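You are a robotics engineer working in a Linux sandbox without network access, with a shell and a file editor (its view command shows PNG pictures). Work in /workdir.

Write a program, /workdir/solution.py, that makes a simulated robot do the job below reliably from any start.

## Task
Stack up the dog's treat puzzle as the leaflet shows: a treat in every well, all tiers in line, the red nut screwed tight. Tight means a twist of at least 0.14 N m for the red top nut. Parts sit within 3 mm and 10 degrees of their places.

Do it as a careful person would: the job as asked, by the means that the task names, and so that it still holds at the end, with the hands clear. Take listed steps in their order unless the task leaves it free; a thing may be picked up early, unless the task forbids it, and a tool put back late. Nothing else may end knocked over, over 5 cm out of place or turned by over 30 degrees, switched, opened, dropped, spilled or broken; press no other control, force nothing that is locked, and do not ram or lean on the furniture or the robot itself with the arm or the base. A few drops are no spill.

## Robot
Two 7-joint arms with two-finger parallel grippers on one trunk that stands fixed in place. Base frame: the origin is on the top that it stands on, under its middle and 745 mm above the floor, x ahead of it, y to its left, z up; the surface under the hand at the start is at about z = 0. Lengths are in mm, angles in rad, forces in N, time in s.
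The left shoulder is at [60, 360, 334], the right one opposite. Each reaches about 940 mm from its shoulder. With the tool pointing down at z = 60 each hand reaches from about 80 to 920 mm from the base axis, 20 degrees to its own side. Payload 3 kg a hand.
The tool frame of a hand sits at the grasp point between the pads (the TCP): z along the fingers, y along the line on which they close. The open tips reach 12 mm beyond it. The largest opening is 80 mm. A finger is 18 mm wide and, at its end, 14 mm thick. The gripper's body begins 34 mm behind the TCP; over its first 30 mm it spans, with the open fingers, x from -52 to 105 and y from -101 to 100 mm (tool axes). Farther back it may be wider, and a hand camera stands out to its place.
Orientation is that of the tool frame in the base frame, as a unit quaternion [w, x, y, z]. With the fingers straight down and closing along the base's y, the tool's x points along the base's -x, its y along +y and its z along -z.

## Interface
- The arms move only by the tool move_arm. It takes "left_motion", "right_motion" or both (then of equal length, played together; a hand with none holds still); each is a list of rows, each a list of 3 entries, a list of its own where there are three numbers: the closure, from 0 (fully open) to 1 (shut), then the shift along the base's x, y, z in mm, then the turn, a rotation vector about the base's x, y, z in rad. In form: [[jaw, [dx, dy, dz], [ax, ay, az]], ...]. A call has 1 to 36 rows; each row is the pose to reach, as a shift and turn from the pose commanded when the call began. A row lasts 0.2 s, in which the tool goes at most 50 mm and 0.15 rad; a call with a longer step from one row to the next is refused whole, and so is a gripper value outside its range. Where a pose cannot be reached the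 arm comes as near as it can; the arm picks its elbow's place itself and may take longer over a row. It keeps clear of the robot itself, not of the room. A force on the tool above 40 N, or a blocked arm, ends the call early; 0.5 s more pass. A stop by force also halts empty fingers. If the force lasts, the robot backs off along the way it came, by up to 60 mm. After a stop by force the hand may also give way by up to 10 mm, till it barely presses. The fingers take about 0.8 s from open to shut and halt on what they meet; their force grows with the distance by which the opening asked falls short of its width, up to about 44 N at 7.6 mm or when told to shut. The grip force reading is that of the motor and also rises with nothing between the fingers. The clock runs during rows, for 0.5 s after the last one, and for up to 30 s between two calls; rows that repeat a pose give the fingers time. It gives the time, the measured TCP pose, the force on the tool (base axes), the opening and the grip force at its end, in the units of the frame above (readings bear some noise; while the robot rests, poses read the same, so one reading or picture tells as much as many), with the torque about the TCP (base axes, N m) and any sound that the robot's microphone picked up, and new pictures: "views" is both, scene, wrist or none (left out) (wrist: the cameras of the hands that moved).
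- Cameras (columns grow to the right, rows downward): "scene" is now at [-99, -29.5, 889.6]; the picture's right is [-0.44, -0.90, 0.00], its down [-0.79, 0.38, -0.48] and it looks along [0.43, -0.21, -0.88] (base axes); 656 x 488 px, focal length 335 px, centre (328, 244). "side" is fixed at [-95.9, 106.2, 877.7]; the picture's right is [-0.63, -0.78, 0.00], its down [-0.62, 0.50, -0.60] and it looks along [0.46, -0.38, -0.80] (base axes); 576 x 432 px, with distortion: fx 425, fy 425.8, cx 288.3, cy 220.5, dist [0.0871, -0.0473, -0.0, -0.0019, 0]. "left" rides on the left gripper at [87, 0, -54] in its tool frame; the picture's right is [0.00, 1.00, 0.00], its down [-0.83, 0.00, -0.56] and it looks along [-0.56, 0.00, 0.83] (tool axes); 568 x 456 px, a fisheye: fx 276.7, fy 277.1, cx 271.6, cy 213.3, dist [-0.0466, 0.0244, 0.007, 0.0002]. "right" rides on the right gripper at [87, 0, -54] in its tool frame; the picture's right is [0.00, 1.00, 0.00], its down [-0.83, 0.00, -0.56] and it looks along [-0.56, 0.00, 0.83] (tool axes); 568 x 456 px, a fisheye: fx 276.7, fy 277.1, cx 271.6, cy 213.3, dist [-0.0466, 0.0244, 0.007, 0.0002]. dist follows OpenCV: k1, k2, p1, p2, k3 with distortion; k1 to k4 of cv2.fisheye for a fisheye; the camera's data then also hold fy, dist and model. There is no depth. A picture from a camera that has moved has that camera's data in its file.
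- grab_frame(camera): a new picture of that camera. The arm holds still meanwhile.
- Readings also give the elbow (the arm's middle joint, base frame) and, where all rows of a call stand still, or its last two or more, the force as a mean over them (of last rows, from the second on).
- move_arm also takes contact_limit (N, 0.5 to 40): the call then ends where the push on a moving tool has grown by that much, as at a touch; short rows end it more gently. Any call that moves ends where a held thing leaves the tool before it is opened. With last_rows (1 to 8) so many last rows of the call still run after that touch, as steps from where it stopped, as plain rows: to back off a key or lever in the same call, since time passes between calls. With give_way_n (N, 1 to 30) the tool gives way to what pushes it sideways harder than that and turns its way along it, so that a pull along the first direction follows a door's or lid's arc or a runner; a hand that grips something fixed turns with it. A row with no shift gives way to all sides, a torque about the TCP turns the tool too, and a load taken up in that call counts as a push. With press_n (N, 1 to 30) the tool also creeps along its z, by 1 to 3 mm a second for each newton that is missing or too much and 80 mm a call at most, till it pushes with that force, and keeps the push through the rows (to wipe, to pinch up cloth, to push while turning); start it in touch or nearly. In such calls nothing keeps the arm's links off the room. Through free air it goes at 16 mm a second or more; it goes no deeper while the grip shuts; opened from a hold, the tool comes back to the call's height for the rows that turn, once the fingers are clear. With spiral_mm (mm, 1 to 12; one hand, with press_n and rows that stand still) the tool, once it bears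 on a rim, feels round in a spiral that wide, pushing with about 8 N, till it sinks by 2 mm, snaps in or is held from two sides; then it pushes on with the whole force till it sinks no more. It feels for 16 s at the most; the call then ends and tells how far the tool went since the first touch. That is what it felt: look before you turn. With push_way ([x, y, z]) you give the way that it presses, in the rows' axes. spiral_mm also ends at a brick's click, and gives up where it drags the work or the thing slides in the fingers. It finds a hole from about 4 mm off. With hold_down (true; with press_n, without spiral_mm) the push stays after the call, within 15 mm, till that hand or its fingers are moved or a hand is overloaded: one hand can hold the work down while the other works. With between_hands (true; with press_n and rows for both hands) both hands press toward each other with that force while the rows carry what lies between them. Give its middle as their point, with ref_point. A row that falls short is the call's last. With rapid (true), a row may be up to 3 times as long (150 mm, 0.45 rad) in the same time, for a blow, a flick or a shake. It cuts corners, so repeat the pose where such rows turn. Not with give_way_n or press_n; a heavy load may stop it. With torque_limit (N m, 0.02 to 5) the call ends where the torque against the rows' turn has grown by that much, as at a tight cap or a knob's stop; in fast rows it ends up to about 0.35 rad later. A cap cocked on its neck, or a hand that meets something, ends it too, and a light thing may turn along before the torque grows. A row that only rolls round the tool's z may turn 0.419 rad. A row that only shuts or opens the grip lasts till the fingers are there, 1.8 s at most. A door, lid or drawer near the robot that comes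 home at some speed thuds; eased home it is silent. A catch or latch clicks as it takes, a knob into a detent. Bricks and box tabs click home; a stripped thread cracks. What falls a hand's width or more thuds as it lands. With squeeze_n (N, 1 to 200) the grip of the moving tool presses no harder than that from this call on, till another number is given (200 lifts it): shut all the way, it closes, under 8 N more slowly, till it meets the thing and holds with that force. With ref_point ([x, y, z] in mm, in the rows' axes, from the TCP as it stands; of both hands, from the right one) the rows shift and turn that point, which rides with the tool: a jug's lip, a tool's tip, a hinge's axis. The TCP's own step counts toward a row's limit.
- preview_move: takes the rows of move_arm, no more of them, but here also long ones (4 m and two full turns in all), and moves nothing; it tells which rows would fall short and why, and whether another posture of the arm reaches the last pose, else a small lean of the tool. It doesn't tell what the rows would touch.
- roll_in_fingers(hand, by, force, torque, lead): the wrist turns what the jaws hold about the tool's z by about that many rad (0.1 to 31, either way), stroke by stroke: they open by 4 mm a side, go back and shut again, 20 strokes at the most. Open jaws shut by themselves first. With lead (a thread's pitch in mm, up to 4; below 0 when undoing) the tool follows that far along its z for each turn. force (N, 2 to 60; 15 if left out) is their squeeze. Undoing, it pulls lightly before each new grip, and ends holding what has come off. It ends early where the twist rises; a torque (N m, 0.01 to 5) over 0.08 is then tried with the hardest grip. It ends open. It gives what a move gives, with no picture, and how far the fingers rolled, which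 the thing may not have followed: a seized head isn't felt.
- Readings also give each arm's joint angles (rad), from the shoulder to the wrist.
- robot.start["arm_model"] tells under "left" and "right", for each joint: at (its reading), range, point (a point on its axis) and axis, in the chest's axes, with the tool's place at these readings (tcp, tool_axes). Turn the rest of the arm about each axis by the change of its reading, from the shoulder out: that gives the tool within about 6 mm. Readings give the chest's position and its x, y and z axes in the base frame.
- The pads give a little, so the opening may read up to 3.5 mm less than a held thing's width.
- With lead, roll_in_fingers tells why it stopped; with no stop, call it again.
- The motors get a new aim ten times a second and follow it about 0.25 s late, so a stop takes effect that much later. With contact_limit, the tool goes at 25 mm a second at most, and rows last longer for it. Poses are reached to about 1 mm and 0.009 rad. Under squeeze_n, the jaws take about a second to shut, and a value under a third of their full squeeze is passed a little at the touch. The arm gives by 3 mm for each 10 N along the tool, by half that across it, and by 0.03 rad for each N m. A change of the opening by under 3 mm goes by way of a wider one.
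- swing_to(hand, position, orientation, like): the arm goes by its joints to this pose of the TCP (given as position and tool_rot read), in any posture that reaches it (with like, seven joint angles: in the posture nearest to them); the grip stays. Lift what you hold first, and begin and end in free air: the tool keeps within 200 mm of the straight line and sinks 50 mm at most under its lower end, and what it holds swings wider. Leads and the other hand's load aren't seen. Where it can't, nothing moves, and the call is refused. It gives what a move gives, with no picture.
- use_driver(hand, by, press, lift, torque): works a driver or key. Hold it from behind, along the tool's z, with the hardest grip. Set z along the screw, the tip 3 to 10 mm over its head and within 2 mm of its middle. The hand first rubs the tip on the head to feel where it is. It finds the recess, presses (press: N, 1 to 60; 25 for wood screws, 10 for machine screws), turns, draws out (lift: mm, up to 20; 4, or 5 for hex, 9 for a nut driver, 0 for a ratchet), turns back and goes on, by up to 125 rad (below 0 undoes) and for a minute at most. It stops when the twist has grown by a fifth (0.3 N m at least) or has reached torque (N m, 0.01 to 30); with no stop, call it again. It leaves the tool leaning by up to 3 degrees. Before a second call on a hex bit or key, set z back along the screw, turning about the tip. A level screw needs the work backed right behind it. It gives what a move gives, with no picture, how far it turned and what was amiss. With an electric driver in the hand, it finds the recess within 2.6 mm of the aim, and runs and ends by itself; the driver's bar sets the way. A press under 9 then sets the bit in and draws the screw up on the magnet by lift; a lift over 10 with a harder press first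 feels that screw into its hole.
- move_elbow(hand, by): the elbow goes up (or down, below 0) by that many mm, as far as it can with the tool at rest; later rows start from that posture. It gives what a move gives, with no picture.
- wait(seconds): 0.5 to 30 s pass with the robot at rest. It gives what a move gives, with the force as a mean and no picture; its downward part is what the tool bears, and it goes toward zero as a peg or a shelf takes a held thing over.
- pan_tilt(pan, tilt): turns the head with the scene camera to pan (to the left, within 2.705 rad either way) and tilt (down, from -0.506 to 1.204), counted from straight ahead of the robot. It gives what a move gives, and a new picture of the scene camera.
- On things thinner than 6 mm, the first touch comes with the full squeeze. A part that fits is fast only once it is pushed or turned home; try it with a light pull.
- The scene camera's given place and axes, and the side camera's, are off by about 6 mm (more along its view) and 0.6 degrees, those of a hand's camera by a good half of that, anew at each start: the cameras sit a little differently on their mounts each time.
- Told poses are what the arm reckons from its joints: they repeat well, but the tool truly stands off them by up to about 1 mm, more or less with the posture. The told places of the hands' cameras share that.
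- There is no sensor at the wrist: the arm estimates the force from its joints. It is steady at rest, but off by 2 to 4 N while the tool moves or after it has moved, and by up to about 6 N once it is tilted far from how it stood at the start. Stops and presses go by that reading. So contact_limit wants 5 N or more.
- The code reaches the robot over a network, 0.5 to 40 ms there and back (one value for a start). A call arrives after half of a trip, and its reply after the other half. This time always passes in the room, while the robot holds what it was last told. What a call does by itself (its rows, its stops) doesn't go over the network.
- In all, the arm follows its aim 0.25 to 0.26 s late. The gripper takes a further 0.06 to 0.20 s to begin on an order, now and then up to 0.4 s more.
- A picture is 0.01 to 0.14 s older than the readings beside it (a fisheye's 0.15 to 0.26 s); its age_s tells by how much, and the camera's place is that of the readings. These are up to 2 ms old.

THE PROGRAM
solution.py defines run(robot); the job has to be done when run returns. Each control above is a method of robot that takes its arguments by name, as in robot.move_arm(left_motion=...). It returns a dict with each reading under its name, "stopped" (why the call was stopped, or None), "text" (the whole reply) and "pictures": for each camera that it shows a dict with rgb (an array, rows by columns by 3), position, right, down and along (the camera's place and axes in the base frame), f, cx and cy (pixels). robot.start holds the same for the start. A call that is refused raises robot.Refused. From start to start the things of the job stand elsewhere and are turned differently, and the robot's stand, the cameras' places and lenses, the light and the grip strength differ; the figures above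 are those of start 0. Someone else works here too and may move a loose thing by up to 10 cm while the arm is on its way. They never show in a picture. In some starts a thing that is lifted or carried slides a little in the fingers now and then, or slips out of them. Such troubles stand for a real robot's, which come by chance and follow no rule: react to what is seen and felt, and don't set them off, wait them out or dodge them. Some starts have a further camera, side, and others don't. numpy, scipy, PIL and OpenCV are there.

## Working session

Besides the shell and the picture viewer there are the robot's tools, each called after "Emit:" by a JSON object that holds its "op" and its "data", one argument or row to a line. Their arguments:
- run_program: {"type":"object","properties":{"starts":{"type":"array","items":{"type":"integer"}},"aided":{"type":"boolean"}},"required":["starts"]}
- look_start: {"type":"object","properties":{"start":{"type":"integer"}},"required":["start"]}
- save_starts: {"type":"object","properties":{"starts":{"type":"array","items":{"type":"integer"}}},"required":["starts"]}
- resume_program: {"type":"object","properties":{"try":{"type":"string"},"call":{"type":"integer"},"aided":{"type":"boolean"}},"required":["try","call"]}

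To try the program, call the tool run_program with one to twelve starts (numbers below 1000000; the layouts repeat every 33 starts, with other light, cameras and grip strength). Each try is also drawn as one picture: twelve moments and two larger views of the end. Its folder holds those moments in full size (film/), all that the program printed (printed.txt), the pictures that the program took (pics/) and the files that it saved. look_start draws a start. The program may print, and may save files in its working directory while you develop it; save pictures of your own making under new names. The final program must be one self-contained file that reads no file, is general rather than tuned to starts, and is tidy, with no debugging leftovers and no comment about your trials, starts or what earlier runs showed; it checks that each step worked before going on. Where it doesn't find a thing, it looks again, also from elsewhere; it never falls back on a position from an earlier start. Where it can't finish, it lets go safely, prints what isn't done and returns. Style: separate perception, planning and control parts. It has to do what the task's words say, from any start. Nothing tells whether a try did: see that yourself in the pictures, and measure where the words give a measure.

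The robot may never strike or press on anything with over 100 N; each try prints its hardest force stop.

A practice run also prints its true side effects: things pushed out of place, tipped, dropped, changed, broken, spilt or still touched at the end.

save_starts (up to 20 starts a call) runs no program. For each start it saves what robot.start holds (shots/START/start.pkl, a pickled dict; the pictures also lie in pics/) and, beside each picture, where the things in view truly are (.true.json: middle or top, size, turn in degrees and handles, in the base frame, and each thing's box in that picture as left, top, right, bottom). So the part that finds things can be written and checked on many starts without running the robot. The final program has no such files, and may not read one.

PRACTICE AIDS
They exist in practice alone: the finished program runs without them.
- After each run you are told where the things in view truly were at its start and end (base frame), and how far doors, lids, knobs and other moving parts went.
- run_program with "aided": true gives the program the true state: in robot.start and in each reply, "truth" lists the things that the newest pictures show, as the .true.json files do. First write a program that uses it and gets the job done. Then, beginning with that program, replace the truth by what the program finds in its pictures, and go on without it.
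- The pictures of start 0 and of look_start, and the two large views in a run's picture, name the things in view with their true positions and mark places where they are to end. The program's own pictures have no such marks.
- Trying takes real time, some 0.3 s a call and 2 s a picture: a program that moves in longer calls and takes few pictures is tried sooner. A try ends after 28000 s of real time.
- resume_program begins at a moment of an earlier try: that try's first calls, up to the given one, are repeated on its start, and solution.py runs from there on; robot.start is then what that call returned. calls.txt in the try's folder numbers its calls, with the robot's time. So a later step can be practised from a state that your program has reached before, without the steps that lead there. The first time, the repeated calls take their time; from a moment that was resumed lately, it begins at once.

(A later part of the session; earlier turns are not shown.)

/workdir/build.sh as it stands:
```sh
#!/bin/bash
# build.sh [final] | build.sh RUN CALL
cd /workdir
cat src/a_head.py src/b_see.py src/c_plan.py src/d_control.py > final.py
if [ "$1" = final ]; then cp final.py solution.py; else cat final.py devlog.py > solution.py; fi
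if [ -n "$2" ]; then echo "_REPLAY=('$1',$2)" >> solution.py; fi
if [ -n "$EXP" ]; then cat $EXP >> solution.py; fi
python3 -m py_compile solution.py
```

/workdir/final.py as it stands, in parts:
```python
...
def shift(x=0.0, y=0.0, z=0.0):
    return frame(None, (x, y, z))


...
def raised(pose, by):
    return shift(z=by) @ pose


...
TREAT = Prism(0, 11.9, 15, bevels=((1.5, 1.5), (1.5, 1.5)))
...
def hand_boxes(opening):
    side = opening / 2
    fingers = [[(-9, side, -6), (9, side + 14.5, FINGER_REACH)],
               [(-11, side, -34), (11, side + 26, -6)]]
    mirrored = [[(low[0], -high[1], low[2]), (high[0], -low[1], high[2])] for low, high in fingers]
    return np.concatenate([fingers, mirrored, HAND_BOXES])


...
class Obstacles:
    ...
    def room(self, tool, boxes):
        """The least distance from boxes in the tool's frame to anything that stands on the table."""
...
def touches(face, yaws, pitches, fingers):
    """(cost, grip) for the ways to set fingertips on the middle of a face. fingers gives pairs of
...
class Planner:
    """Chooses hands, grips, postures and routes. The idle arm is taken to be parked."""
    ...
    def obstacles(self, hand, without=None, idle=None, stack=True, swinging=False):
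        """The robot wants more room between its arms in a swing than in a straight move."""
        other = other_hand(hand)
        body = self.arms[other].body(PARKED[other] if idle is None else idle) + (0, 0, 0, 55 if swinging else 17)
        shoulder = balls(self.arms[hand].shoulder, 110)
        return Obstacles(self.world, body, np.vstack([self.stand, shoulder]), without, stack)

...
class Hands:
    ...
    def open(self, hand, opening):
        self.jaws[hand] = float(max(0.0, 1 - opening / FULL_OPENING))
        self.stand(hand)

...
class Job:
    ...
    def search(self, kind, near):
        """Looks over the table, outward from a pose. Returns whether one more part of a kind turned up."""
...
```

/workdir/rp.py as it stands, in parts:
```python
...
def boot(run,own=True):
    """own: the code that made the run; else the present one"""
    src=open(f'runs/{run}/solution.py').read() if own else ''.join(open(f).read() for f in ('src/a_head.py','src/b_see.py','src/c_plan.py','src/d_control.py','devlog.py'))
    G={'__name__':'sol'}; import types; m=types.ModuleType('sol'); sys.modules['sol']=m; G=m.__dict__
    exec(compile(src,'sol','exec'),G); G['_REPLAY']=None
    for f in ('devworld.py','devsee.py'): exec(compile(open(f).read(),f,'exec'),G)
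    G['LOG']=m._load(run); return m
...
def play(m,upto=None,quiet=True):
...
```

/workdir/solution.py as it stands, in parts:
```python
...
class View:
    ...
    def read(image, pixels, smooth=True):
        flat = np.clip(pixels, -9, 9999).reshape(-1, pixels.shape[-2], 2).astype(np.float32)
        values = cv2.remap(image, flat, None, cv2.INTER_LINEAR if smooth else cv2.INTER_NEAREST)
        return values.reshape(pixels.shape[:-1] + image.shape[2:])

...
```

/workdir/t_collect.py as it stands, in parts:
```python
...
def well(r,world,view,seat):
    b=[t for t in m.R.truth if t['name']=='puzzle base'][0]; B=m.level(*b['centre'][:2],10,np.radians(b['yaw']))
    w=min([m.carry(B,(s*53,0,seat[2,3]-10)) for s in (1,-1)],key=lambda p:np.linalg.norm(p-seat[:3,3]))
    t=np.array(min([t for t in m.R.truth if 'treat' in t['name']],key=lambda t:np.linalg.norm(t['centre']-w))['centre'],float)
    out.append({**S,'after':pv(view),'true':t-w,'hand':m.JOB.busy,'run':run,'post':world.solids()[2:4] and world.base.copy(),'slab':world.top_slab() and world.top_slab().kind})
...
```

```bash
cd /workdir && cat src/c_plan.py | sed -n 420,790p
```

```text
        self.world = world
        self.arms = {hand: Arm(start, hand) for hand in HANDS}
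        self.stand = np.vstack([trunk_balls()] + [arm.foot() for arm in self.arms.values()])
        self.banned = []  # (hand, tool pose) that the robot failed to reach

    def obstacles(self, hand, without=None, idle=None, stack=True, swinging=False):
        """The robot wants more room between its arms in a swing than in a straight move."""
        other = other_hand(hand)
        body = self.arms[other].body(PARKED[other] if idle is None else idle) + (0, 0, 0, 55 if swinging else 17)
        shoulder = balls(self.arms[hand].shoulder, 110)
        return Obstacles(self.world, body, np.vstack([self.stand, shoulder]), without, stack)

    def reach(self, hand, poses, boxes, obstacles, least=3.0):
        """The best posture for a way through these poses, or None."""
        arm = self.arms[hand]
        if any(h == hand and np.abs(pose - end)[:3, :3].max() < 0.2 and np.linalg.norm((pose - end)[:3, 3]) < 25
               for h, pose in self.banned for end in poses):
            return None
        if np.linalg.norm(carry(poses[-1], -arm.WRIST * UP) - arm.shoulder) > arm.SPAN:
            return None
        room = obstacles.room_along(poses, boxes, least)
        if room is None:
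            return None
        postures = arm.postures(poses[-1])
        strain = arm.strain(postures)
        tried = []
        for index in np.argsort(strain):
            last = postures[index]
            if any(np.linalg.norm(last - before) < 0.35 for before in tried):
                continue
            if len(tried) == 8:
                break
            tried.append(last)
            back = [last]
            for pose in poses[-2::-1]:
                back.append(arm.nearest(pose, back[-1]))
                if back[-1] is None:
                    break
            else:
                link_room = min(obstacles.room_for_links(arm.chain(posture)[1]) for posture in back)
                if link_room > 2:
                    tightness = 0.25 * max(0, least + 7 - room) + 0.04 * max(0, 35 - link_room)
                    return Reach(hand, poses, back[-1], arm.strain(np.array(back)).max() + tightness)
        return None

    # ---- looking ----

    def viewpoint(self, hand, point, distance, unlike, pitches):
        """A pose from which the hand's camera looks down on a point, from a new side if it can."""
        obstacles, boxes = self.obstacles(hand, swinging=True), hand_boxes(FULL_OPENING)
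        candidates = []
        for yaw in YAWS:
            for pitch in np.radians(pitches):
                axes = tool_axes(yaw, pitch)
                camera = np.asarray(point) - axes @ CAMERA_AXIS * distance
                sight = np.linspace(camera, point, 12)[:7]
                if (cdist(sight, obstacles.tall[:, :3]) > obstacles.tall[:, 3] + 5).all():
                    alike = sum(max(0, np.cos(yaw - used) + 0.4) ** 2 for used in unlike)
                    candidates.append((0.6 - pitch + alike, frame(axes, camera - axes @ CAMERA_PLACE)))
        return cheapest(candidates, lambda tool: self.reach(hand, [tool], boxes, obstacles, least=30))

    def lookout(self, reach, part):
        """A posture beside the top of a way down, from which a held slab does not hide the stack."""
        arm, top = self.arms[reach.hand], reach.poses[0]
        obstacles, boxes = self.obstacles(reach.hand), hand_boxes(2 * part.shape.radius + 10)
        found = [self.straight(arm, reach.posture, top[:3, 1] * aside + UP * 10, boxes, obstacles, 10)
                 for aside in (85, -85)]
        return min((posture for posture in found if posture is not None), key=arm.strain, default=reach.posture)

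    # ---- picking and placing ----

    def grasp(self, hand, grip, obstacles, least=3.0):
        return self.reach(hand, [grip.off(HOVER), grip.tool], hand_boxes(grip.opening), obstacles, least)

    def adjust(self, pick, before):
        """Fits a pick to a part whose pose was thought to be another. Returns whether it still suits."""
        part, grip, hand = pick.part, pick.grip, pick.reach.hand
        axis_moved = (slope_of if part.shape is TREAT else tilt_of)(inverse(before) @ part.pose)
        if apart(before, part.pose) > 25 or axis_moved > (0.08 if part.shape.half else 0.2):
            return False
        change = part.pose @ inverse(before) if part.shape.half else shift(*(part.pose - before)[:3, 3])
        grip.tool = change @ grip.tool
        pick.reach.poses = [grip.off(HOVER), grip.tool]
        return self.obstacles(hand, part).room_along(pick.reach.poses, hand_boxes(grip.opening), 0.1) is not None

    def placing(self, hand, part, step, in_hand, near=None):
        """The way down to a step's seat with the part in the hand."""
        if abs(righting(part.shape, in_hand)[0]) > np.radians(3 if part.shape is NUT else 20) and near is None:
            return None
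        seat, obstacles = self.world.seat(step), self.obstacles(hand, part, stack=False)
        boxes = hand_boxes(2 * part.shape.radius + 10)
        clear = self.world.base[2, 3] + POST_TOP + 14
        candidates = []
        for tool in seat_poses(step, seat, in_hand):
            above = max(30.0, clear + part.shape.height / 2 - (tool @ in_hand)[2, 3])
            turning = 0 if near is None else np.linalg.norm(turn_between(near, tool))
            post_hides = tool[:2, 0] @ unit((self.world.base - seat)[:2, 3]) > 0.8
            candidates.append((turning * (0.2 if near is None else 1.0) + post_hides, [raised(tool, above), tool]))
        return cheapest(candidates, lambda poses: self.reach(hand, poses, boxes, obstacles, least=2.0))

    def direct_pick(self, part, step, busy, limit=RELAY_COST):
        """The best grip with which one hand can bring the part all the way to its seat."""
        obstacles = {hand: self.obstacles(hand, part) for hand in HANDS}
        placings = {}

        def evaluate(candidate):
            hand, grip = candidate
            key = (hand, tuple(np.round(grip.in_hand, 2).ravel() + 0.0))
            reach = placings.get(key, True) and self.grasp(hand, grip, obstacles[hand])
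            if reach and key not in placings:
                placings[key] = self.placing(hand, part, step, grip.in_hand)
            return reach and placings[key] and Pick(part, grip, reach, True, reach.cost + placings[key].cost)

        return cheapest([(cost + 0.3 * (hand != busy), (hand, grip)) for cost, grip in grips(part)
                         for hand in HANDS if grip.square and cost < limit], evaluate)

    def any_pick(self, part, busy, limit=np.inf):
        obstacles = {hand: self.obstacles(hand, part) for hand in HANDS}
        least = 1.2 if self.world.off_base(part) < 0 else 3.0

        def evaluate(candidate):
            hand, grip = candidate
            reach = self.grasp(hand, grip, obstacles[hand], least)
            return reach and Pick(part, grip, reach, False, reach.cost + RELAY_COST)

        return cheapest([(cost + 0.3 * (hand != busy), (hand, grip))
                         for cost, grip in grips(part) for hand in HANDS if cost < limit], evaluate)

    def pick(self, step, busy):
        """What to take next for a step, with which hand and how. Parts on the base go first, then
        those beside it, before the stack grows."""
        rings = ([], [], [])
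        for part in sorted(self.world.loose(step.kind), key=self.crowding):
            rings[np.digitize(self.world.off_base(part), (0, 70))].append(part)
        return next(filter(None, (self.best_pick(parts, step, busy) for parts in rings)), None)

    def best_pick(self, parts, step, busy):
        picks = []
        for choose in (lambda part: self.direct_pick(part, step, busy), lambda part: self.any_pick(part, busy)):
            for part in parts:
                picks += filter(None, [choose(part)])
                if picks and picks[-1].cost < 2.5:
                    break
            if any(pick.cost < RELAY_COST + 1 for pick in picks):
                break
        return min(picks, key=lambda pick: pick.cost, default=None)

    def stroke(self, found, way, obstacles, boxes=hand_boxes):
        """The best of these (cost, hand, grip) with which the fingertips can go the given way."""
        def evaluate(candidate):
            hand, grip = candidate
            first, last = (self.reach(hand, [raised(tool, HOVER), tool], boxes(grip.opening), obstacles[hand])
                           for tool in (grip.tool, shift(*way) @ grip.tool))
            return first and last and Stroke(first, grip.opening, way, first.cost)

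        return cheapest([(cost, (hand, grip)) for cost, hand, grip in found], evaluate)

    def nudge(self, well, treat, busy):
        """A stroke that brings a treat to the middle of its well, with one finger in the well and
        the other beside the stack."""
        way = (well - treat)[:3, 3] * (1, 1, 0)
        face = shift(*-way * min(1.0, 4.5 / max(np.linalg.norm(way), 0.1))) @ raised(well, TREAT.height / 2)
        found = [(cost + 0.3 * (hand != busy), hand, grip)
                 for cost, grip in touches(face, YAWS, (0.0,), [(50, 32)]) for hand in HANDS]
        obstacles = {hand: self.obstacles(hand) for hand in HANDS}
        return self.stroke(found, way, obstacles, lambda opening: hand_boxes(opening)[1:])

    def drag(self, part, busy):
        """A stroke that draws a part to where it can be gripped, or None."""
        pose, shape = part.pose, part.shape
        obstacles = {hand: self.obstacles(hand, part) for hand in HANDS}
        pitches = np.radians((0, -15, -30, 25, 48))
        if shape.half:
            top = (pose if pose[2, 2] > 0 else turned_over(pose)) @ shift(z=shape.height / 2)
            found = [(cost + abs(x) / 50, grip) for x in (0, WELL_X, -WELL_X)
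                     for cost, grip in touches(top @ shift(x), YAWS, pitches, [(30, 0)])]
        else:
            top = level(*pose[:2, 3], 2 * pose[2, 3] - part.foot)
            found = touches(top, YAWS, pitches, [(0, 0), (60, 37), (60, -37)])
        found = [(cost + 0.3 * (hand != busy), hand, grip) for cost, grip in found for hand in HANDS
                 if self.grasp(hand, grip, obstacles[hand])]
        for way in self.free_ways(part, obstacles[busy]) if found else ():
            part.pose = shift(*way) @ pose
            pick = self.any_pick(part, busy, limit=2.0 if tilt_of(pose) < 0.5 else 9.0)
            part.pose = pose
            stroke = pick and pick.cost < RELAY_COST + 4 + 6 * tilt_of(pose) and self.stroke(found, way, obstacles)
            if stroke:
                return stroke
        return None

    def free_ways(self, part, obstacles):
        """Level shifts, the short ones first, by which a part neither meets a thing nor has to climb."""
        world, pose = self.world, part.pose
        rims = carry(pose, part.shape.rims())
        low = obstacles.balls[obstacles.balls[:, 2] - obstacles.balls[:, 3] < rims[:, 2].max()]
        farthest_out = max(-20.0, world.off_board(pose[:3, 3]) + 30 * (part.foot < 3))

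        def gap(way):
            return (cdist(rims + way, low[:, :3]) - low[:, 3]).min()

        def under_board(way):
            return (world.ground(rims + way, 1.0) > rims[:, 2] + 3).sum()

        for far, angle in product((25, 45, 70, 100), YAWS):
            way = about_z(yaw_of(world.board) + angle)[:, 0] * far
            climbs = under_board(way) > under_board(0) and not 0.05 < slope_of(pose) < 0.8
            meets = min(gap(way * share) for share in (0.2, 0.4, 0.6, 0.8, 1.0)) < min(5.0, gap(0) - 0.5)
            if not climbs and not meets and world.off_board(pose[:3, 3] + way) <= farthest_out:
                yield way

    def clearing_pick(self, parts, busy):
        """A pick of a neighbour without which one of these parts could be gripped."""
        world = self.world
        pairs = [(gap_between(part, other), k, part, other)
                 for k, (part, other) in enumerate(product(parts, world.loose())) if other is not part]
        for gap, _, part, other in sorted(pairs)[:4]:
            world.parts.remove(other)
            helps = gap < 70 and self.any_pick(part, busy)
            world.parts.append(other)
            pick = helps and self.any_pick(other, busy)
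            if pick:
                return pick
        return None

    def crowding(self, part):
        """The gap to the nearest large thing, so that what lies in its way goes first."""
        large = [(other.shape, other.pose) for other in self.world.loose() if other.shape is not TREAT]
        large.append((PLATE, self.world.base))
        return min(shape.outside(carry(inverse(pose), part.pose[:3, 3])) for shape, pose in large)

    def free_spots(self, shape, obstacles):
        """Level poses on the board where a part would lie free, the best first."""
        world, spots = self.world, []
        for x, y in product(np.arange(-280, 281, 20), np.arange(-130, 131, 20)):
            middle = carry(world.board, (x, y, 0))
            near = obstacles.balls[np.linalg.norm(obstacles.balls[:, :2] - middle[:2], axis=1) < 260]
            near = near[near[:, 2] - near[:, 3] < 150]
            for yaw in YAWS[:12:2] if shape.half else (0.0,):
                spot = level(*middle, yaw)
                gap = (shape.outside(carry(inverse(spot), near[:, :3])) - near[:, 3]).min(initial=60)
                inset = -world.off_board(carry(spot, shape.outline(12)[0])).max()
                if gap > 14 and inset > (3 if shape.half else 25):
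                    spots.append((0.06 * max(0, 50 - gap) + apart(spot, world.base) / 400, spot))
        return [spot for _, spot in sorted(spots, key=lambda pair: pair[0])]

    def laying(self, hand, part, in_hand, step=None):
        """The way down to a free spot on the board, from which the step can be done if one is given.
        A slab that is upside down is turned over on the way, if it is held by its end."""
        shape, obstacles = part.shape, self.obstacles(hand, part)
        boxes, spots = hand_boxes(2 * shape.radius + 12), self.free_spots(shape, obstacles)
        by_its_end = shape.half and in_hand[0, 3] > 0 and abs(carry(inverse(in_hand), PAD * UP)[0]) > END_OFFSET
        choices = [(way_over, spot) for spot in spots[:300] if by_its_end and in_hand[2, 2] > 0.3]
        for way, spot in choices + [(way_down, spot) for spot in spots[:60]]:
            yaws = (yaw_of(spot), yaw_of(spot) + np.pi) if shape.half else YAWS[::2]
            reach = cheapest([(0.0, way(shape, in_hand, spot[:3, 3], yaw)) for yaw in yaws],
                             lambda poses: self.reach(hand, poses, boxes, obstacles, least=5))
            if reach and reach.cost < 4 and (step is None or self.leads_on(part, spot, step, hand)):
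                return reach
        return None

    def still_free(self, reach, load):
        """Whether a way down to a spot on the board has stayed free, for the hand and its load."""
        boxes = np.vstack([hand_boxes(2 * load.part.shape.radius + 12), load_boxes(load.part.shape, load.in_hand)])
        return self.obstacles(reach.hand).room(reach.poses[1], boxes) > 2

    def leads_on(self, part, lying, step, hand):
        pose = part.pose
        part.pose = raised(lying, part.shape.height / 2)
        pick = self.direct_pick(part, step, hand, limit=1.5)
        part.pose = pose
        return pick is not None and pick.cost < 4

    # ---- getting there ----

    def route(self, hand, start, goal, boxes, idle=None, refused=()):
        """(whether to swing or go straight, posture) for each leg of a free way, or None.
        The hand goes straight out of a narrow place and straight into one, and swings in between."""
        arm = self.arms[hand]
        close, wide = (self.obstacles(hand, idle=idle, swinging=swinging) for swinging in (False, True))

        def passable(*swing):
            was_refused = any(np.abs(np.subtract(swing, other)).max() < 0.15 for other in refused)
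            return not was_refused and self.swing_is_free(arm, *swing, boxes, wide)

        exits = []
        for pair in islice(self.exits(arm, start, goal, boxes, close, wide), 60):
            exits.append(pair)
            if passable(*pair):
                stops = pair
                break
        else:
            stops = detour(exits, self.stations(arm, (start + goal) / 2, boxes, wide), passable)
        if stops is None:
            return None
        return ([(False, stops[0])] * (stops[0] is not start) + [(True, posture) for posture in stops[1:]]
                + [(False, goal)] * (stops[-1] is not goal))

    def exits(self, arm, start, goal, boxes, close, wide):
        """Pairs of postures in free air, a straight move from the start and from the goal; the nearest first."""
        ends = [arm.chain(start)[0], arm.chain(goal)[0]]
        needed = [min(20.0, room - 1, 0.7 * room) for room in (close.room(tool, boxes) for tool in ends)]

        @cache
        def exit_of(end, way):
            posture = (start, goal)[end]
            if any(way):
                posture = self.straight(arm, posture, np.array(way), boxes, close, needed[end])
            return posture if posture is not None and self.is_free(arm, posture, boxes, wide, SWING_ROOM) else None

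        asides = [(0, 0)] + [(far * np.cos(yaw), far * np.sin(yaw)) for far in (70, 150) for yaw in YAWS[::3]]
        heights = min(tool[2, 3] for tool in ends) + np.array([0, 40, 80, 130, 190, 260, 340])
        choices = sorted(product(heights, asides, asides), key=lambda c: c[0] + 1.2 * np.hypot(*zip(*c[1:])).sum())
        ways = [tuple((*aside, (height - tool[2, 3]) * (height - tool[2, 3] > 15)) for aside, tool in zip(both, ends))
                for height, *both in choices]
        for out, back in dict.fromkeys(ways):
            if exit_of(0, out) is not None and exit_of(1, back) is not None:
                yield exit_of(0, out), exit_of(1, back)

    def stations(self, arm, like, boxes, obstacles):
        """Postures in the free air over the board, those most like a given one first."""
        places = carry(self.world.board, [*product((-210, -70, 70, 210), (-90, 40), (200, 310))])
        found = [arm.postures(frame(tool_axes(yaw), place)) for place, yaw in product(places, YAWS[::3])]
        best = [postures[arm.strain(postures).argmin()] for postures in found if len(postures)]
        free = [posture for posture in best if self.is_free(arm, posture, boxes, obstacles, 30)]
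        return sorted(free, key=lambda posture: np.linalg.norm(posture - like))

    @staticmethod
    def is_free(arm, posture, boxes, obstacles, needed):
        tool, links = arm.chain(posture)
        return (obstacles.height(tool, boxes) >= needed and obstacles.room(tool, boxes) >= needed
                and obstacles.room_for_links(links) >= 0)

    def straight(self, arm, posture, way, boxes, obstacles, needed):
        """The posture at the end of a straight move, or None if that is not free."""
        tool = arm.chain(posture)[0]
        count = int(np.linalg.norm(way) / 25) + 1
        for k in range(1, count + 1):
            posture = arm.nearest(shift(*way * k / count) @ tool, posture)
            if posture is None or not self.is_free(arm, posture, boxes, obstacles, needed):
                return None
        return posture

    def swing_is_free(self, arm, start, goal, boxes, obstacles, at_ends=SWING_ROOM):
        """The joints turn evenly in a swing, but with a load the robot bends its way so that the lean does.
        The way is least sure in the middle of a long swing."""
        ends, sweep = np.array([arm.chain(posture)[0] for posture in (start, goal)]), np.abs(goal - start).max()
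        line = np.linspace(*ends[:, :3, 3], 20)
        count = int(np.clip(sweep / 0.07 + np.linalg.norm(line[-1] - line[0]) / 30, 4, 60))
        shares = np.linspace(0, 1, count + 2)[1:-1]
        for share in (*shares[::4], *np.delete(shares, np.s_[::4])):
            posture, needed = start + (goal - start) * share, at_ends + min(10 * sweep, 16) * np.sin(np.pi * share)
            tool = arm.chain(posture)[0]
            strays = tool[2, 3] < line[:, 2].min() - 40 or np.linalg.norm(line - tool[:3, 3], axis=1).min() > 185
            if strays or not self.is_free(arm, posture, boxes, obstacles, needed):
                return False
            bend = np.cross(unit((1 - share, share) @ ends[:, 2, :3]), tool[2, :3])
            if self.world.load and np.linalg.norm(bend) > 0.03:
                posture = arm.nearest(tool @ frame(turn(unit(bend) * np.arcsin(np.linalg.norm(bend)))), posture)
                if posture is None or not self.is_free(arm, posture, boxes, obstacles, needed):
                    return False
        return True
```

```bash
cd /workdir && (timeout 500 python3 why.py 031_start35 > /tmp/w35.txt 2>&1 & timeout 500 python3 why.py 031_start62 > /tmp/w62.txt 2>&1; wait); cat /tmp/w35.txt /tmp/w62.txt
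```

```text
48 adjust no treat [1.7 -1.6 -0.0] [-0.00 0.00 0.00] reach True
259 NOROUTE right 0
     [20 -838 290] [-0.0 0.0 -1.0] [-2.0 -0.2 0.4 2.4 0.0 0.9 -0.8] room [35 35] links [42 42]
     [166 104 77] [0.5 -0.5 -0.7] [1.7 0.5 -0.2 2.1 -0.5 1.2 -0.5] room [18 18] links [14 -24]
307 NOROUTE right 0
     [18 -839 289] [-0.0 0.0 -1.0] [-2.0 -0.2 0.4 2.4 0.0 0.9 -0.8] room [35 35] links [42 42]
     [166 104 77] [0.5 -0.5 -0.7] [1.7 0.5 -0.2 2.1 -0.5 1.2 -0.5] room [18 18] links [14 -24]
307 NOROUTE right 0
     [18 -839 289] [-0.0 0.0 -1.0] [-2.0 -0.2 0.4 2.4 0.0 0.9 -0.8] room [35 35] links [42 42]
     [212 62 104] [0.5 -0.5 -0.7] [2.0 0.4 -0.5 2.2 -0.5 1.1 -0.6] room [34 34] links [8 -30]
307 NOROUTE right 0
     [18 -839 289] [-0.0 0.0 -1.0] [-2.0 -0.2 0.4 2.4 0.0 0.9 -0.8] room [35 35] links [42 42]
     [182 89 94] [0.4 -0.3 -0.9] [2.2 0.5 -0.8 2.3 -0.1 0.8 -0.9] room [20 20] links [9 -28]
56 adjust no treat [1.5 2.5 3.4] [-0.03 0.03 -0.05] reach True
227 short left [10 -180 115] [-0.0 0.0 -1.0] [2.9 -0.1 -1.3 2.4 -0.1 0.8 0.6]  row 6 (row 6: the arm would meet the robot's body; short by 33.0 mm and 0.0 rad) FAILED
231 short left [10 -180 115] [-0.0 0.0 -1.0] [2.1 -0.1 -0.5 2.3 -0.0 0.9 0.3]  row 2 (row 2: the arm would meet the robot's body; short by 23.0 mm and 0.0 rad) FAILED
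```

```bash
cd /workdir && cat devlog.py | head -120; grep -h "check treat" runs/0{25,26,27,28,30,31}_*/trace.txt | wc -l; grep -B1 -A2 "check treat False" runs/0{25,26,27,28,30,31}_*/trace.txt | head -80
```

```text
# ---- development only ----
import pickle as _pickle, time as _time, traceback as _tb
_REPLAY=None; _SEEN=[]; _EXP=None
class _Logged:
    """Logs the calls; the first ones may be played back from an earlier log."""
    def __init__(s,robot,replay=None):
        s._r=robot; s.Refused=robot.Refused; s.replay=replay or []; s.start=replay[0][2] if replay else robot.start
        s.log=[('start',{},s.start)]; s.truth=s.start.get('truth'); s.clock=0
    def __getattr__(s,name):
        def call(**k):
            if len(s.log)<len(s.replay):
                n,k0,o=s.replay[len(s.log)]
                if n!=name: raise SystemExit(f'replay differs at {len(s.log)}: log has {n}, program calls {name}')
                s.log.append((n,k0,o))
                if isinstance(o,tuple): raise s.Refused(o[1])
            else:
                try: o=getattr(s._r,name)(**k)
                except s.Refused as e:
                    s.log.append((name,k,('refused',str(e)))); print(f'   !{len(s.log)-1} refused',name,str(e)[:160]); raise
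                s.log+=_slim([(name,k,o)])
                if o.get('stopped') and not any(x in str(o['stopped']) for x in ('as much as was asked','it sank','rose to the')): print(f'   !{len(s.log)-1}',name,str(o['stopped'])[:110])
            if o.get('truth'): s.truth=o['truth']
            s.clock=o.get('clock',s.clock)
            return o
        return call
_TRACE=[]; _SHORT=[]
def _say(short,*long):
    _TRACE.append(' '.join(map(str,long))); _SHORT.append(short)
    if _LOUD: print(*long)
_LOUD=False
def _trace(r):
    f=lambda v:'['+' '.join(f'{x:.1f}' for x in v)+']'
    def wrap_(name,after):
        g=getattr(Job,name)
        def h(self,*a,**k):
            o=g(self,*a,**k); after(self,o,*a); return o
        setattr(Job,name,h)
    def took(j,o,pick):
        _say(not j.world.load and 'p' or not pick.to_seat and 'r' or '',f'{len(r.log)-1} t{r.clock:.0f} take {pick.part.kind} {j.busy[0]} {f(pick.part.pose[:3,3])} tilt {np.degrees(tilt_of(pick.part.pose)):.0f}','' if j.world.load else 'REPLAN','' if pick.to_seat else 'RELAY')
    def seated(j,o,step):
        e=''
        if r.truth:
            T=[t for t in r.truth if step.kind in t['name'].split()]; B=[t for t in r.truth if t['name']=='puzzle base']
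            if T and B:
                s=j.world.seat(step)[:3,3]; t=min(T,key=lambda t:np.linalg.norm(t['centre']-s)); b=B[0]
                d=carry(inverse(level(*b['centre'][:2],10,np.radians(b['yaw']))),t['centre']); d[0]-=step.x*np.sign(d[0]*step.x); d[2]-=step.z
                e=f"true off {f(d)} tilt {t['tilt']}"+(f" yaw {wrap(t['yaw']-b['yaw'],180):.0f}" if SHAPES[step.kind].half else '')
        _say((f'{np.hypot(*d[:2]):.1f}' if e else step.kind[0])+'.' if o else 'MEND',f'{len(r.log)-1} t{r.clock:.0f}   check {step.kind} {o} {_SEEN.pop() if _SEEN else ""} {e}'); _SEEN.clear()
    wrap_("take",took); wrap_('check_treat',seated); wrap_('check_on_post',seated)
    wrap_('drag',lambda j,o,part,st:print(f'{len(r.log)-1} t{r.clock:.0f} dragged {part.kind} by {f(st.way)} now {f(part.pose[:3,3])}'))
    G=globals(); g1,g2=G['fit_treat_in_well'],G['fit_on_post']
    def h1(views,seat):
        o=g1(views,seat); _SEEN.append(f'{len(views)}v '+('none' if o is None else f((inverse(seat)@o)[:2,3]))); return o
    def h2(kind,views,seat):
        o=g2(kind,views,seat); _SEEN.append(f'{len(views)}v '+('none' if o is None else f([*(inverse(seat)@o)[:3,3],np.degrees(turn_between(seat,o)[2])]))); return o
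    G['fit_treat_in_well'],G['fit_on_post']=h1,h2
    wrap_('survey',lambda j,o:_say(f'S{len(j.world.parts)}',f'{len(r.log)-1} t{r.clock:.0f} survey',len(j.world.parts),'parts; mounts',*[f(j.hands.cameras[h].mount.pose[:3,3]) for h in HANDS]))
def _slim(log):
    return [(n,k,{**o,'text':o.get('text') if n!='wait' else '','pictures':{c:{**p,'rgb':None} for c,p in (o.get('pictures') or {}).items()}} if isinstance(o,dict) else o) for n,k,o in log]
def _load(run):
    import glob,json
    L=_pickle.load(open(f'/workdir/runs/{run}/log.pkl','rb')); F={}
    dirs=[run]+L[0][1].get('before',[])
    for d in dirs:
        for f in sorted(glob.glob(f'/workdir/runs/{d}/pics/*.json')):
            if 'true' in f: continue
            j=json.load(open(f)); F.setdefault((f.split('_')[-1][:-5],tuple(j['position']),tuple(j['along']),j.get('age_s')),f[:-4]+'png')
    for n,k,o in L:
        if isinstance(o,dict):
            for c,p in o['pictures'].items():
                f=F.get((c,tuple(p['position']),tuple(p['along']),p.get('age_s'))) or f'/workdir/runs/{dirs[-1]}/pics/000_{c}.png'
                p['rgb']=cv2.imread(f)[...,::-1].copy(); p['file']=f
    return L
_run=run
def run(robot,replay=None):
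    if _REPLAY: replay=_load(_REPLAY[0])[:_REPLAY[1]+1]
    r=_Logged(robot,replay); t=_time.time(); _trace(r)
    if _EXP: _EXP(r)
    if _REPLAY: r.log[0][1]['before']=[_REPLAY[0]]+replay[0][1].get('before',[])
    try: _run(r)
    finally:
        if type(robot).__name__!='Off': _pickle.dump(_slim(r.log),open('log.pkl','wb'))
        if type(robot).__name__!='Off': open('trace.txt','w').write('\n'.join(_TRACE)+'\n')
        print(*filter(None,_SHORT))
        import resource; print('MB',resource.getrusage(0).ru_maxrss//1024,'real',round(_time.time()-t),'s; cpu',round(_time.process_time()),'calls',len(r.log))
210
runs/028_start50/trace.txt-155 t259 take treat r [448.5 -399.1 18.1] tilt 0  
runs/028_start50/trace.txt:179 t286   check treat False 2v [-1.9 -1.6] true off [-0.7 -1.4 0.5] tilt 0
runs/028_start50/trace.txt-181 t287   check treat True 1v [0.4 0.8] true off [-0.7 -1.4 0.5] tilt 0
runs/028_start50/trace.txt-191 t301 take treat r [591.4 -363.0 17.9] tilt 0  
--
runs/030_start78/trace.txt-209 t325 take treat r [404.7 -505.3 10.0] tilt 2  
runs/030_start78/trace.txt:233 t353   check treat False 2v [1.8 -1.8] true off [0.7 -1.4 0.5] tilt 0
runs/030_start78/trace.txt-235 t354   check treat True 1v [0.3 0.3] true off [0.7 -1.4 0.5] tilt 0
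runs/030_start78/trace.txt-245 t373 take treat r [448.8 -553.2 7.9] tilt 0  grep: runs/027_*/trace.txt: No such file or directory
grep: runs/027_*/trace.txt: No such file or directory
```

View /workdir/runs/031_start54/film.png

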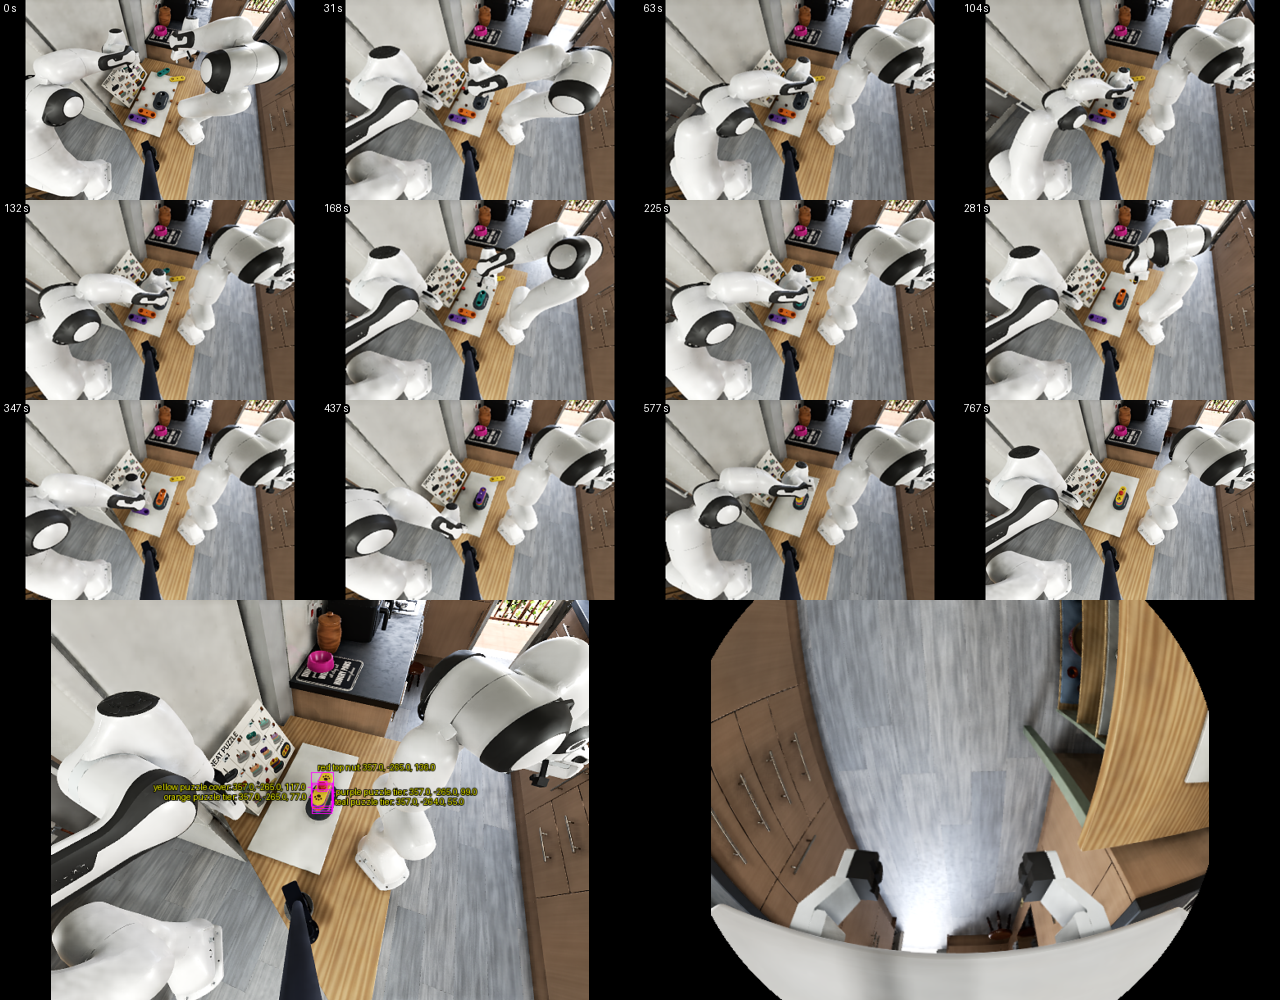

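```bash
cd /workdir && cat rp.py; cat > z13.py <<'E'
from rp import *
import sys
m=boot(sys.argv[1],own=True); P=print
f=lambda v,k=1:'['+' '.join(f'{x:.{k}f}' for x in v)+']'
N=m.Planner.nudge
def nudge(s,well,treat,busy):
    r=N(s,well,treat,busy); P(len(m.R.log),'nudge',f(well[:3,3]),f(treat[:3,3]),r and r.cost)
    import pickle
    way=(well-treat)[:3,3]*(1,1,0)
    face=m.shift(*-way*min(1.0,4.5/max(np.linalg.norm(way),0.1)))@m.raised(well,m.TREAT.height/2)
    for h in m.HANDS:
        ob=s.obstacles(h)
        P(h,[round(ob.room(g.tool,m.hand_boxes(g.opening)[1:]),1) for c,g in m.touches(face,m.YAWS,(0.0,),[(50,32)])])
    raise SystemExit
m.Planner.nudge=nudge
play(m)
E
(timeout 500 python3 z13.py 028_start50 > /tmp/a.txt 2>&1 & timeout 500 python3 z13.py 030_start78 > /tmp/b.txt 2>&1; wait); cat /tmp/a.txt /tmp/b.txt
```

```text
"""Offline replay: from rp import *; hooks; play(run, upto)"""
import sys,pickle,numpy as np,glob
from mont import mont
np.set_printoptions(precision=1,suppress=True,linewidth=220)
def boot(run,own=True):
    """own: the code that made the run; else the present one"""
    src=open(f'runs/{run}/solution.py').read() if own else ''.join(open(f).read() for f in ('src/a_head.py','src/b_see.py','src/c_plan.py','src/d_control.py','devlog.py'))
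    G={'__name__':'sol'}; import types; m=types.ModuleType('sol'); sys.modules['sol']=m; G=m.__dict__
    exec(compile(src,'sol','exec'),G); G['_REPLAY']=None
    for f in ('devworld.py','devsee.py'): exec(compile(open(f).read(),f,'exec'),G)
    G['LOG']=m._load(run); return m
class Off:
    offline=1
    class Refused(Exception): pass
    def __getattr__(s,n):
        def f(**k): raise SystemExit('end of log')
        return f
def hook(m,name,after,cls=None):
    o=cls or m; g=getattr(o,name)
    def h(*a,**k):
        r=g(*a,**k); after(r,*a); return r
    setattr(o,name,h)
def play(m,upto=None,quiet=True):
    if quiet:
        m.print=lambda *a,**k:None
    I=m.Job.__init__
    def init(s,robot): I(s,robot); m.JOB=s; m.R=robot
    m.Job.__init__=init
    try: m.run(Off(),m.LOG[:upto])
    except SystemExit as e: print('--',e)
171 nudge [393.7 -303.0 55.5] [396.1 -303.2 55.5] 0.46999683841126483
left [np.float64(11.1), np.float64(-1.7), np.float64(-4.0), np.float64(-4.0), np.float64(-4.0), np.float64(-6.0), np.float64(-6.0), np.float64(-6.0), np.float64(-3.9), np.float64(5.8), np.float64(15.0), np.float64(10.1), np.float64(14.0), np.float64(15.0), np.float64(15.0), np.float64(10.0), np.float64(-1.1), np.float64(-6.0), np.float64(-6.0), np.float64(-6.0), np.float64(-3.9), np.float64(7.8), np.float64(15.0), np.float64(15.0)]
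right [np.float64(11.1), np.float64(-1.7), np.float64(-4.0), np.float64(-4.0), np.float64(-4.0), np.float64(-6.0), np.float64(-6.0), np.float64(-6.0), np.float64(-3.9), np.float64(5.8), np.float64(15.0), np.float64(10.1), np.float64(14.0), np.float64(15.0), np.float64(15.0), np.float64(10.0), np.float64(-1.1), np.float64(-6.0), np.float64(-6.0), np.float64(-6.0), np.float64(-3.9), np.float64(7.8), np.float64(15.0), np.float64(15.0)]
-- 
225 nudge [395.1 -303.5 77.5] [395.1 -300.9 77.5] 0.5201235337538351
left [np.float64(15.0), np.float64(6.7), np.float64(6.0), np.float64(6.0), np.float64(-0.4), np.float64(-4.0), np.float64(-4.0), np.float64(-4.0), np.float64(-4.0), np.float64(5.0), np.float64(15.0), np.float64(15.0), np.float64(15.0), np.float64(15.0), np.float64(15.0), np.float64(10.0), np.float64(-0.4), np.float64(-4.0), np.float64(-4.0), np.float64(-4.0), np.float64(-4.0), np.float64(6.9), np.float64(15.0), np.float64(15.0)]
right [np.float64(15.0), np.float64(6.7), np.float64(6.0), np.float64(6.0), np.float64(-0.4), np.float64(-4.0), np.float64(-4.0), np.float64(-4.0), np.float64(-4.0), np.float64(5.0), np.float64(15.0), np.float64(15.0), np.float64(15.0), np.float64(15.0), np.float64(15.0), np.float64(10.0), np.float64(-0.4), np.float64(-4.0), np.float64(-4.0), np.float64(-4.0), np.float64(-4.0), np.float64(6.9), np.float64(15.0), np.float64(15.0)]
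-- 
```

```bash
cd /workdir && cat > z14.py <<'E'
import re,glob,numpy as np,collections
rows=[]
for fn in sorted(glob.glob('runs/02[5-8]_*/trace.txt')+glob.glob('runs/03*_*/trace.txt')):
    for l in open(fn):
        m=re.search(r'check treat (\w+) (\d)v \[(\S+) (\S+)\] true off \[(\S+) (\S+) ',l)
        if m: rows.append((fn[5:-10],m[1]=='True',int(m[2]),*map(float,m.groups()[2:])))
a=np.array([r[3:] for r in rows]); me=np.hypot(a[:,0],a[:,1]); tr=np.hypot(a[:,2],a[:,3])
print(len(a)); print('measured',np.percentile(me,[50,75,90,95,99,100]).round(2)); print('true',sorted(collections.Counter(tr.round(1)).items()))
for r,m,t in zip(rows,me,tr):
    if m>1.25 or t>2: print(r,round(m,1),round(t,1))
E
python3 z14.py; grep -n "def fit_well" -A22 src/b_see.py;  grep -n "def fit_treat_in_well" -A22 src/b_see.py; grep -n "def follow_stack" -A30 src/b_see.py
```

```text
210
measured [0.64 0.98 1.25 1.43 2.11 2.55]
true [(np.float64(0.7), 147), (np.float64(0.9), 2), (np.float64(1.1), 2), (np.float64(1.2), 1), (np.float64(1.3), 1), (np.float64(1.5), 1), (np.float64(1.6), 43), (np.float64(1.7), 1), (np.float64(2.1), 6), (np.float64(2.2), 1), (np.float64(2.5), 1), (np.float64(2.6), 2), (np.float64(2.9), 1), (np.float64(4.3), 1)]
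('026_start38', True, 2, -0.5, 1.7, 0.7, 0.0) 1.8 0.7
('026_start49', True, 1, 1.1, 0.6, -0.7, -1.4) 1.3 1.6
('026_start53', True, 1, -0.9, -0.9, 2.1, 0.0) 1.3 2.1
('026_start53', True, 1, -0.8, 0.2, 0.7, -4.2) 0.8 4.3
('026_start53', True, 2, -0.6, -0.0, 2.2, 0.0) 0.6 2.2
('026_start53', True, 2, 1.2, -1.5, 1.4, 0.7) 1.9 1.6
('028_start50', False, 2, -1.9, -1.6, -0.7, -1.4) 2.5 1.6
('028_start50', True, 1, 1.3, -0.6, -0.7, 0.0) 1.4 0.7
('028_start55', True, 1, 1.3, 1.2, -0.7, -1.4) 1.8 1.6
('028_start56', True, 1, -0.3, -1.5, 0.0, 2.1) 1.5 2.1
('028_start57', True, 1, 1.4, -0.2, -0.7, 0.0) 1.4 0.7
('028_start58', True, 1, 1.2, 0.5, -0.7, 0.0) 1.3 0.7
('028_start61', True, 2, 0.9, 1.8, -0.7, -1.4) 2.0 1.6
('028_start62', True, 1, 0.3, 2.1, -0.0, -0.7) 2.1 0.7
('030_start75', True, 1, -0.4, -0.7, 0.0, 2.1) 0.8 2.1
('030_start75', True, 1, -0.2, -1.0, -0.0, 2.1) 1.0 2.1
('030_start75', True, 1, -1.3, -0.5, 0.7, -0.0) 1.4 0.7
('030_start78', True, 2, -1.4, 1.4, 2.2, -1.4) 2.0 2.6
('030_start78', False, 2, 1.8, -1.8, 0.7, -1.4) 2.5 1.6
('030_start78', True, 1, -0.3, 1.0, 0.7, -2.8) 1.0 2.9
('030_start78', True, 1, -0.7, -0.2, 1.4, 2.1) 0.7 2.5
('031_start54', True, 1, -0.0, 1.3, -0.0, -2.1) 1.3 2.1
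('031_start54', True, 1, -1.3, 0.6, 2.2, -1.4) 1.4 2.6
('031_start57', True, 1, 0.8, -1.1, -0.7, 1.4) 1.4 1.6
('031_start60', True, 1, 1.3, -0.2, -0.7, 0.0) 1.3 0.7
('031_start60', True, 1, 1.4, -0.1, -0.7, 0.0) 1.4 0.7
('031_start62', True, 1, 0.2, -1.4, -0.0, 2.1) 1.4 2.1
('031_start78', True, 2, 1.2, -1.0, -0.7, 0.0) 1.6 0.7
630:def fit_well(views, seat):
631-    """A treat's seat, refitted from the rim of its well."""
632-    found = fit_disc(views, seat, WELL_RADIUS, WELL_DEPTH - TREAT.height / 2, "shade")
633-    return seat if found is None or apart(found, seat) > 3 else found
634-
635-
636-def fit_treat_in_well(views, seat):
637-    """The pose of the treat that lies flat in a well, or None."""
638-    return fit_disc(views, seat, TREAT.radius - 0.6, TREAT.height / 2, "light")
639-
640-
641-def fit_on_post(kind, views, seat):
642-    """The pose of a slab or the nut that sits on the post, at whatever height and twist; or None."""
643-    twists = (0, 0.25, -0.25) if SHAPES[kind].half else (0,)
644-    bodies = [part_body(kind, seat @ level(0, 0, z, twist), (0.5, 0.5, 6, 0.001, 0.001, 0.3))
645-              for z, twist in product((0, 6, 12), twists)]
646-    for body in bodies:
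647-        fit([body], views, (7, 5, 3, 2))
648-    body = max(bodies, key=lambda body: body.quality)
649-    return body.pose if body.quality > 0.35 and apart(body.pose, seat) < 4 else None
636:def fit_treat_in_well(views, seat):
637-    """The pose of the treat that lies flat in a well, or None."""
638-    return fit_disc(views, seat, TREAT.radius - 0.6, TREAT.height / 2, "light")
639-
640-
641-def fit_on_post(kind, views, seat):
642-    """The pose of a slab or the nut that sits on the post, at whatever height and twist; or None."""
643-    twists = (0, 0.25, -0.25) if SHAPES[kind].half else (0,)
644-    bodies = [part_body(kind, seat @ level(0, 0, z, twist), (0.5, 0.5, 6, 0.001, 0.001, 0.3))
645-              for z, twist in product((0, 6, 12), twists)]
646-    for body in bodies:
647-        fit([body], views, (7, 5, 3, 2))
648-    body = max(bodies, key=lambda body: body.quality)
649-    return body.pose if body.quality > 0.35 and apart(body.pose, seat) < 4 else None
566:def follow_stack(world, views):
567-    """Refits the base from its plate and from the top of the stack. Returns whether it was seen."""
568-    slab, before = world.top_slab(), world.base
569-    shape, layer = (slab.shape, slab.kind) if slab else (PLATE, "dark")
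570-    for searches in ((6, 4, 3, 2, 2), (14, 10, 6, 4, 3, 2, 2)):
571-        slabs = [(part.shape, part.pose) for part in world.parts if part.shape.half]
572-        top = base = base_body(world.base, bare=slab is None)
573-        base.views = [view.without(world.post() + slabs) for view in views]
574-        if slab:
575-            top = part_body(slab.kind, slab.pose)
576-            top.views = [view.without(world.post()) for view in views]
577-        top.spread[2] = 0.6
578-        fit([base, top] if slab else [base], [], searches)
579-        if top.quality > 0.3 and top.seen > 0.2:
580-            yaw = yaw_of(base.pose)
581-            if slab and (base.quality < 0.55 or base.seen < 0.4):
582-                yaw = yaw_of(world.base) + turn_between(slab.pose, top.pose)[2]
583-            world.move_base(level(*top.pose[:2, 3], world.base[2, 3], yaw))
584-            if slab:
585-                slab.pose = at_height(top.pose, slab.pose[2, 3])
586-            return True
587-        plan = Plan(world.base[:2, 3], 160, 2.5)
588-        height = slab.pose[2, 3] + shape.height / 2 if slab else BOARD.height + 15
589-        for _, found in plan.find(plan.lay(views[-1:], layer, height), shape, 10, 0.35):
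590-            yaw = yaw_of(world.base) + wrap(yaw_of(found) - yaw_of(world.base), np.pi)
591-            world.move_base(level(*found[:2, 3], world.base[2, 3], yaw))
592-    world.move_base(before)
593-    return False
594-
595-
596-def pinpoint(part, views):
```

```bash
cd /workdir && ./build.sh final && python3 - <<'E'
import ast,re,collections
src=open('solution.py').read(); t=ast.parse(src)
defs=set()
for n in ast.walk(t):
    if isinstance(n,(ast.FunctionDef,ast.ClassDef)): defs.add(n.name)
    if isinstance(n,ast.Assign):
        for x in n.targets:
            for y in ast.walk(x):
                if isinstance(y,ast.Name): defs.add(y.id)
                if isinstance(y,ast.Attribute): defs.add(y.attr)
    if isinstance(n,(ast.Import,ast.ImportFrom)):
        for a in n.names: defs.add(a.asname or a.name)
for d in sorted(defs):
    if len(re.findall(r'\b'+re.escape(d)+r'\b',src))<2: print('unused',d)
for fn in ast.walk(t):
    if isinstance(fn,ast.FunctionDef):
        loads={n.id for n in ast.walk(fn) if isinstance(n,ast.Name) and isinstance(n.ctx,ast.Load)}
        for a in fn.args.args:
            if a.arg not in loads and a.arg!='self': print('unused arg',fn.name,a.arg)
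        for n in ast.walk(fn):
            if isinstance(n,ast.Name) and isinstance(n.ctx,ast.Store) and n.id not in loads and n.id!='_': print('unused local',fn.name,n.id)
print(max(map(len,src.split('\n'))),len(src.split('\n')))
E
grep -n -i "trial\|earlier\|start [0-9]\|debug\|todo\|truth\|pickle\|open(" solution.py | grep -v "hands.open\|def open"; grep -n "#" solution.py | grep -v "=====" | cut -c1-170
```

```text
unused local check_on_post world
120 2358
20:CAMERA_PLACE, CAMERA_AXIS = np.array([87.0, 0, -54]), np.array([-0.56, 0, 0.83])  # in the tool's frame
24:# Geometry and the things of the job
111:    half: float  # of the straight stretch along x
114:    openings: tuple = ()  # (x, radius) of the wells and holes in its top
116:    bevels: tuple = ((0, 0), (0, 0))  # (inset, height) at its foot and at its top
117:    underside: tuple = ()  # the openings in it
166:# The base's frame lies in the middle of its underside.
178:# The board's frame lies in the middle of its top.
181:# The leaflet's frame lies in the middle of its lower edge, with y toward its back.
197:    views: list = field(default_factory=list)  # the pictures that show it as it lies now
213:    in_hand: np.ndarray  # its pose in the tool's frame
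214:    square: bool  # whether it sits true enough to be seated
215:    sightings: list = field(default_factory=list)  # its pose in the tool's frame, by each picture so far
316:HAND_BOXES = np.array([  # lowest and highest corner, in the tool's frame
317:    [(-24, -102, -108), (24, 102, -34)],  # body
318:    [(-56, -17, -85), (-24, 17, -47)],  # plug
319:    [(68, -16, -90), (106, 16, -48)],  # camera
320:    [(24, -12, -110), (70, 12, -78)],  # its stalk
321:    [(-44, -44, -170), (44, 44, -104)],  # wrist
322:    [(-28, -100, -160), (28, 100, -104)],  # its handle and cable
340:# Perception
384:        self.sway = Unknown(np.eye(4), (0.4, 0.4, 0.4, 0.001, 0.001, 0.001))  # of the arm, off its readings
480:# ---- fitting outlines ----
589:LYING = (30, 30, 0.1, 0.001, 0.001, 0.5)  # the spread of a thing that lies flat on a known surface
609:# ---- searching from above ----
873:# ---- following things while the job goes on ----
989:# Planning
1005:    SPAN = 810.0  # from the shoulder to the last joint
1115:    WRIST_TO_SHOULDER = 170.0  # what the robot keeps between one arm's wrist and the other's shoulder
1169:    grip_height: float  # of the point between the pads, over the part's middle
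1170:    squeeze: float  # N
1174:PAD = 8.0  # from the TCP to the point between the pads
1181:STEEP_VIEWS, SLANT_VIEWS = (34, 17, 0), (0,)  # the hand's pitch in degrees; at 34 its camera looks straight down
1183:SLAB_OFFSETS = (0, 15, -15, 28, -28, 39, -39, 46, -46, 52, -52)  # of the pads from a slab's middle
1184:END_OFFSET = 43  # beyond it, a slab's end can swing through under the palm
1201:    in_hand: np.ndarray  # the part's pose in the tool's frame, once the fingers have closed
1202:    opening: float  # of the fingers as they come down
1203:    square: bool  # whether the part will sit true enough to be seated
1204:    plumb: bool = False  # whether the hand comes straight down, and not along its fingers
1225:    to_seat: bool  # else the part has to be laid down and gripped anew
1408:        self.banned = []  # (hand, tool pose) that the robot failed to reach
1450:    # ---- looking ----
1474:    # ---- picking and placing ----
1677:    # ---- getting there ----
1769:# Control
1849:    TOUCH, SLACK_GRIP = 9.0, 8.0  # N
1850:    TIGHT = 0.22  # N m
1859:        self.placed = None  # the load that was let go at its seat and is yet to be checked
1860:        self.doubted = None  # the part that does not lie as was thought, and is yet to be looked for
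1914:    # ---- getting about ----
1953:    # ---- looking ----
2035:    # ---- picking ----
2148:    # ---- laying down ----
2189:    # ---- placing ----
2282:    # ---- checking ----
```

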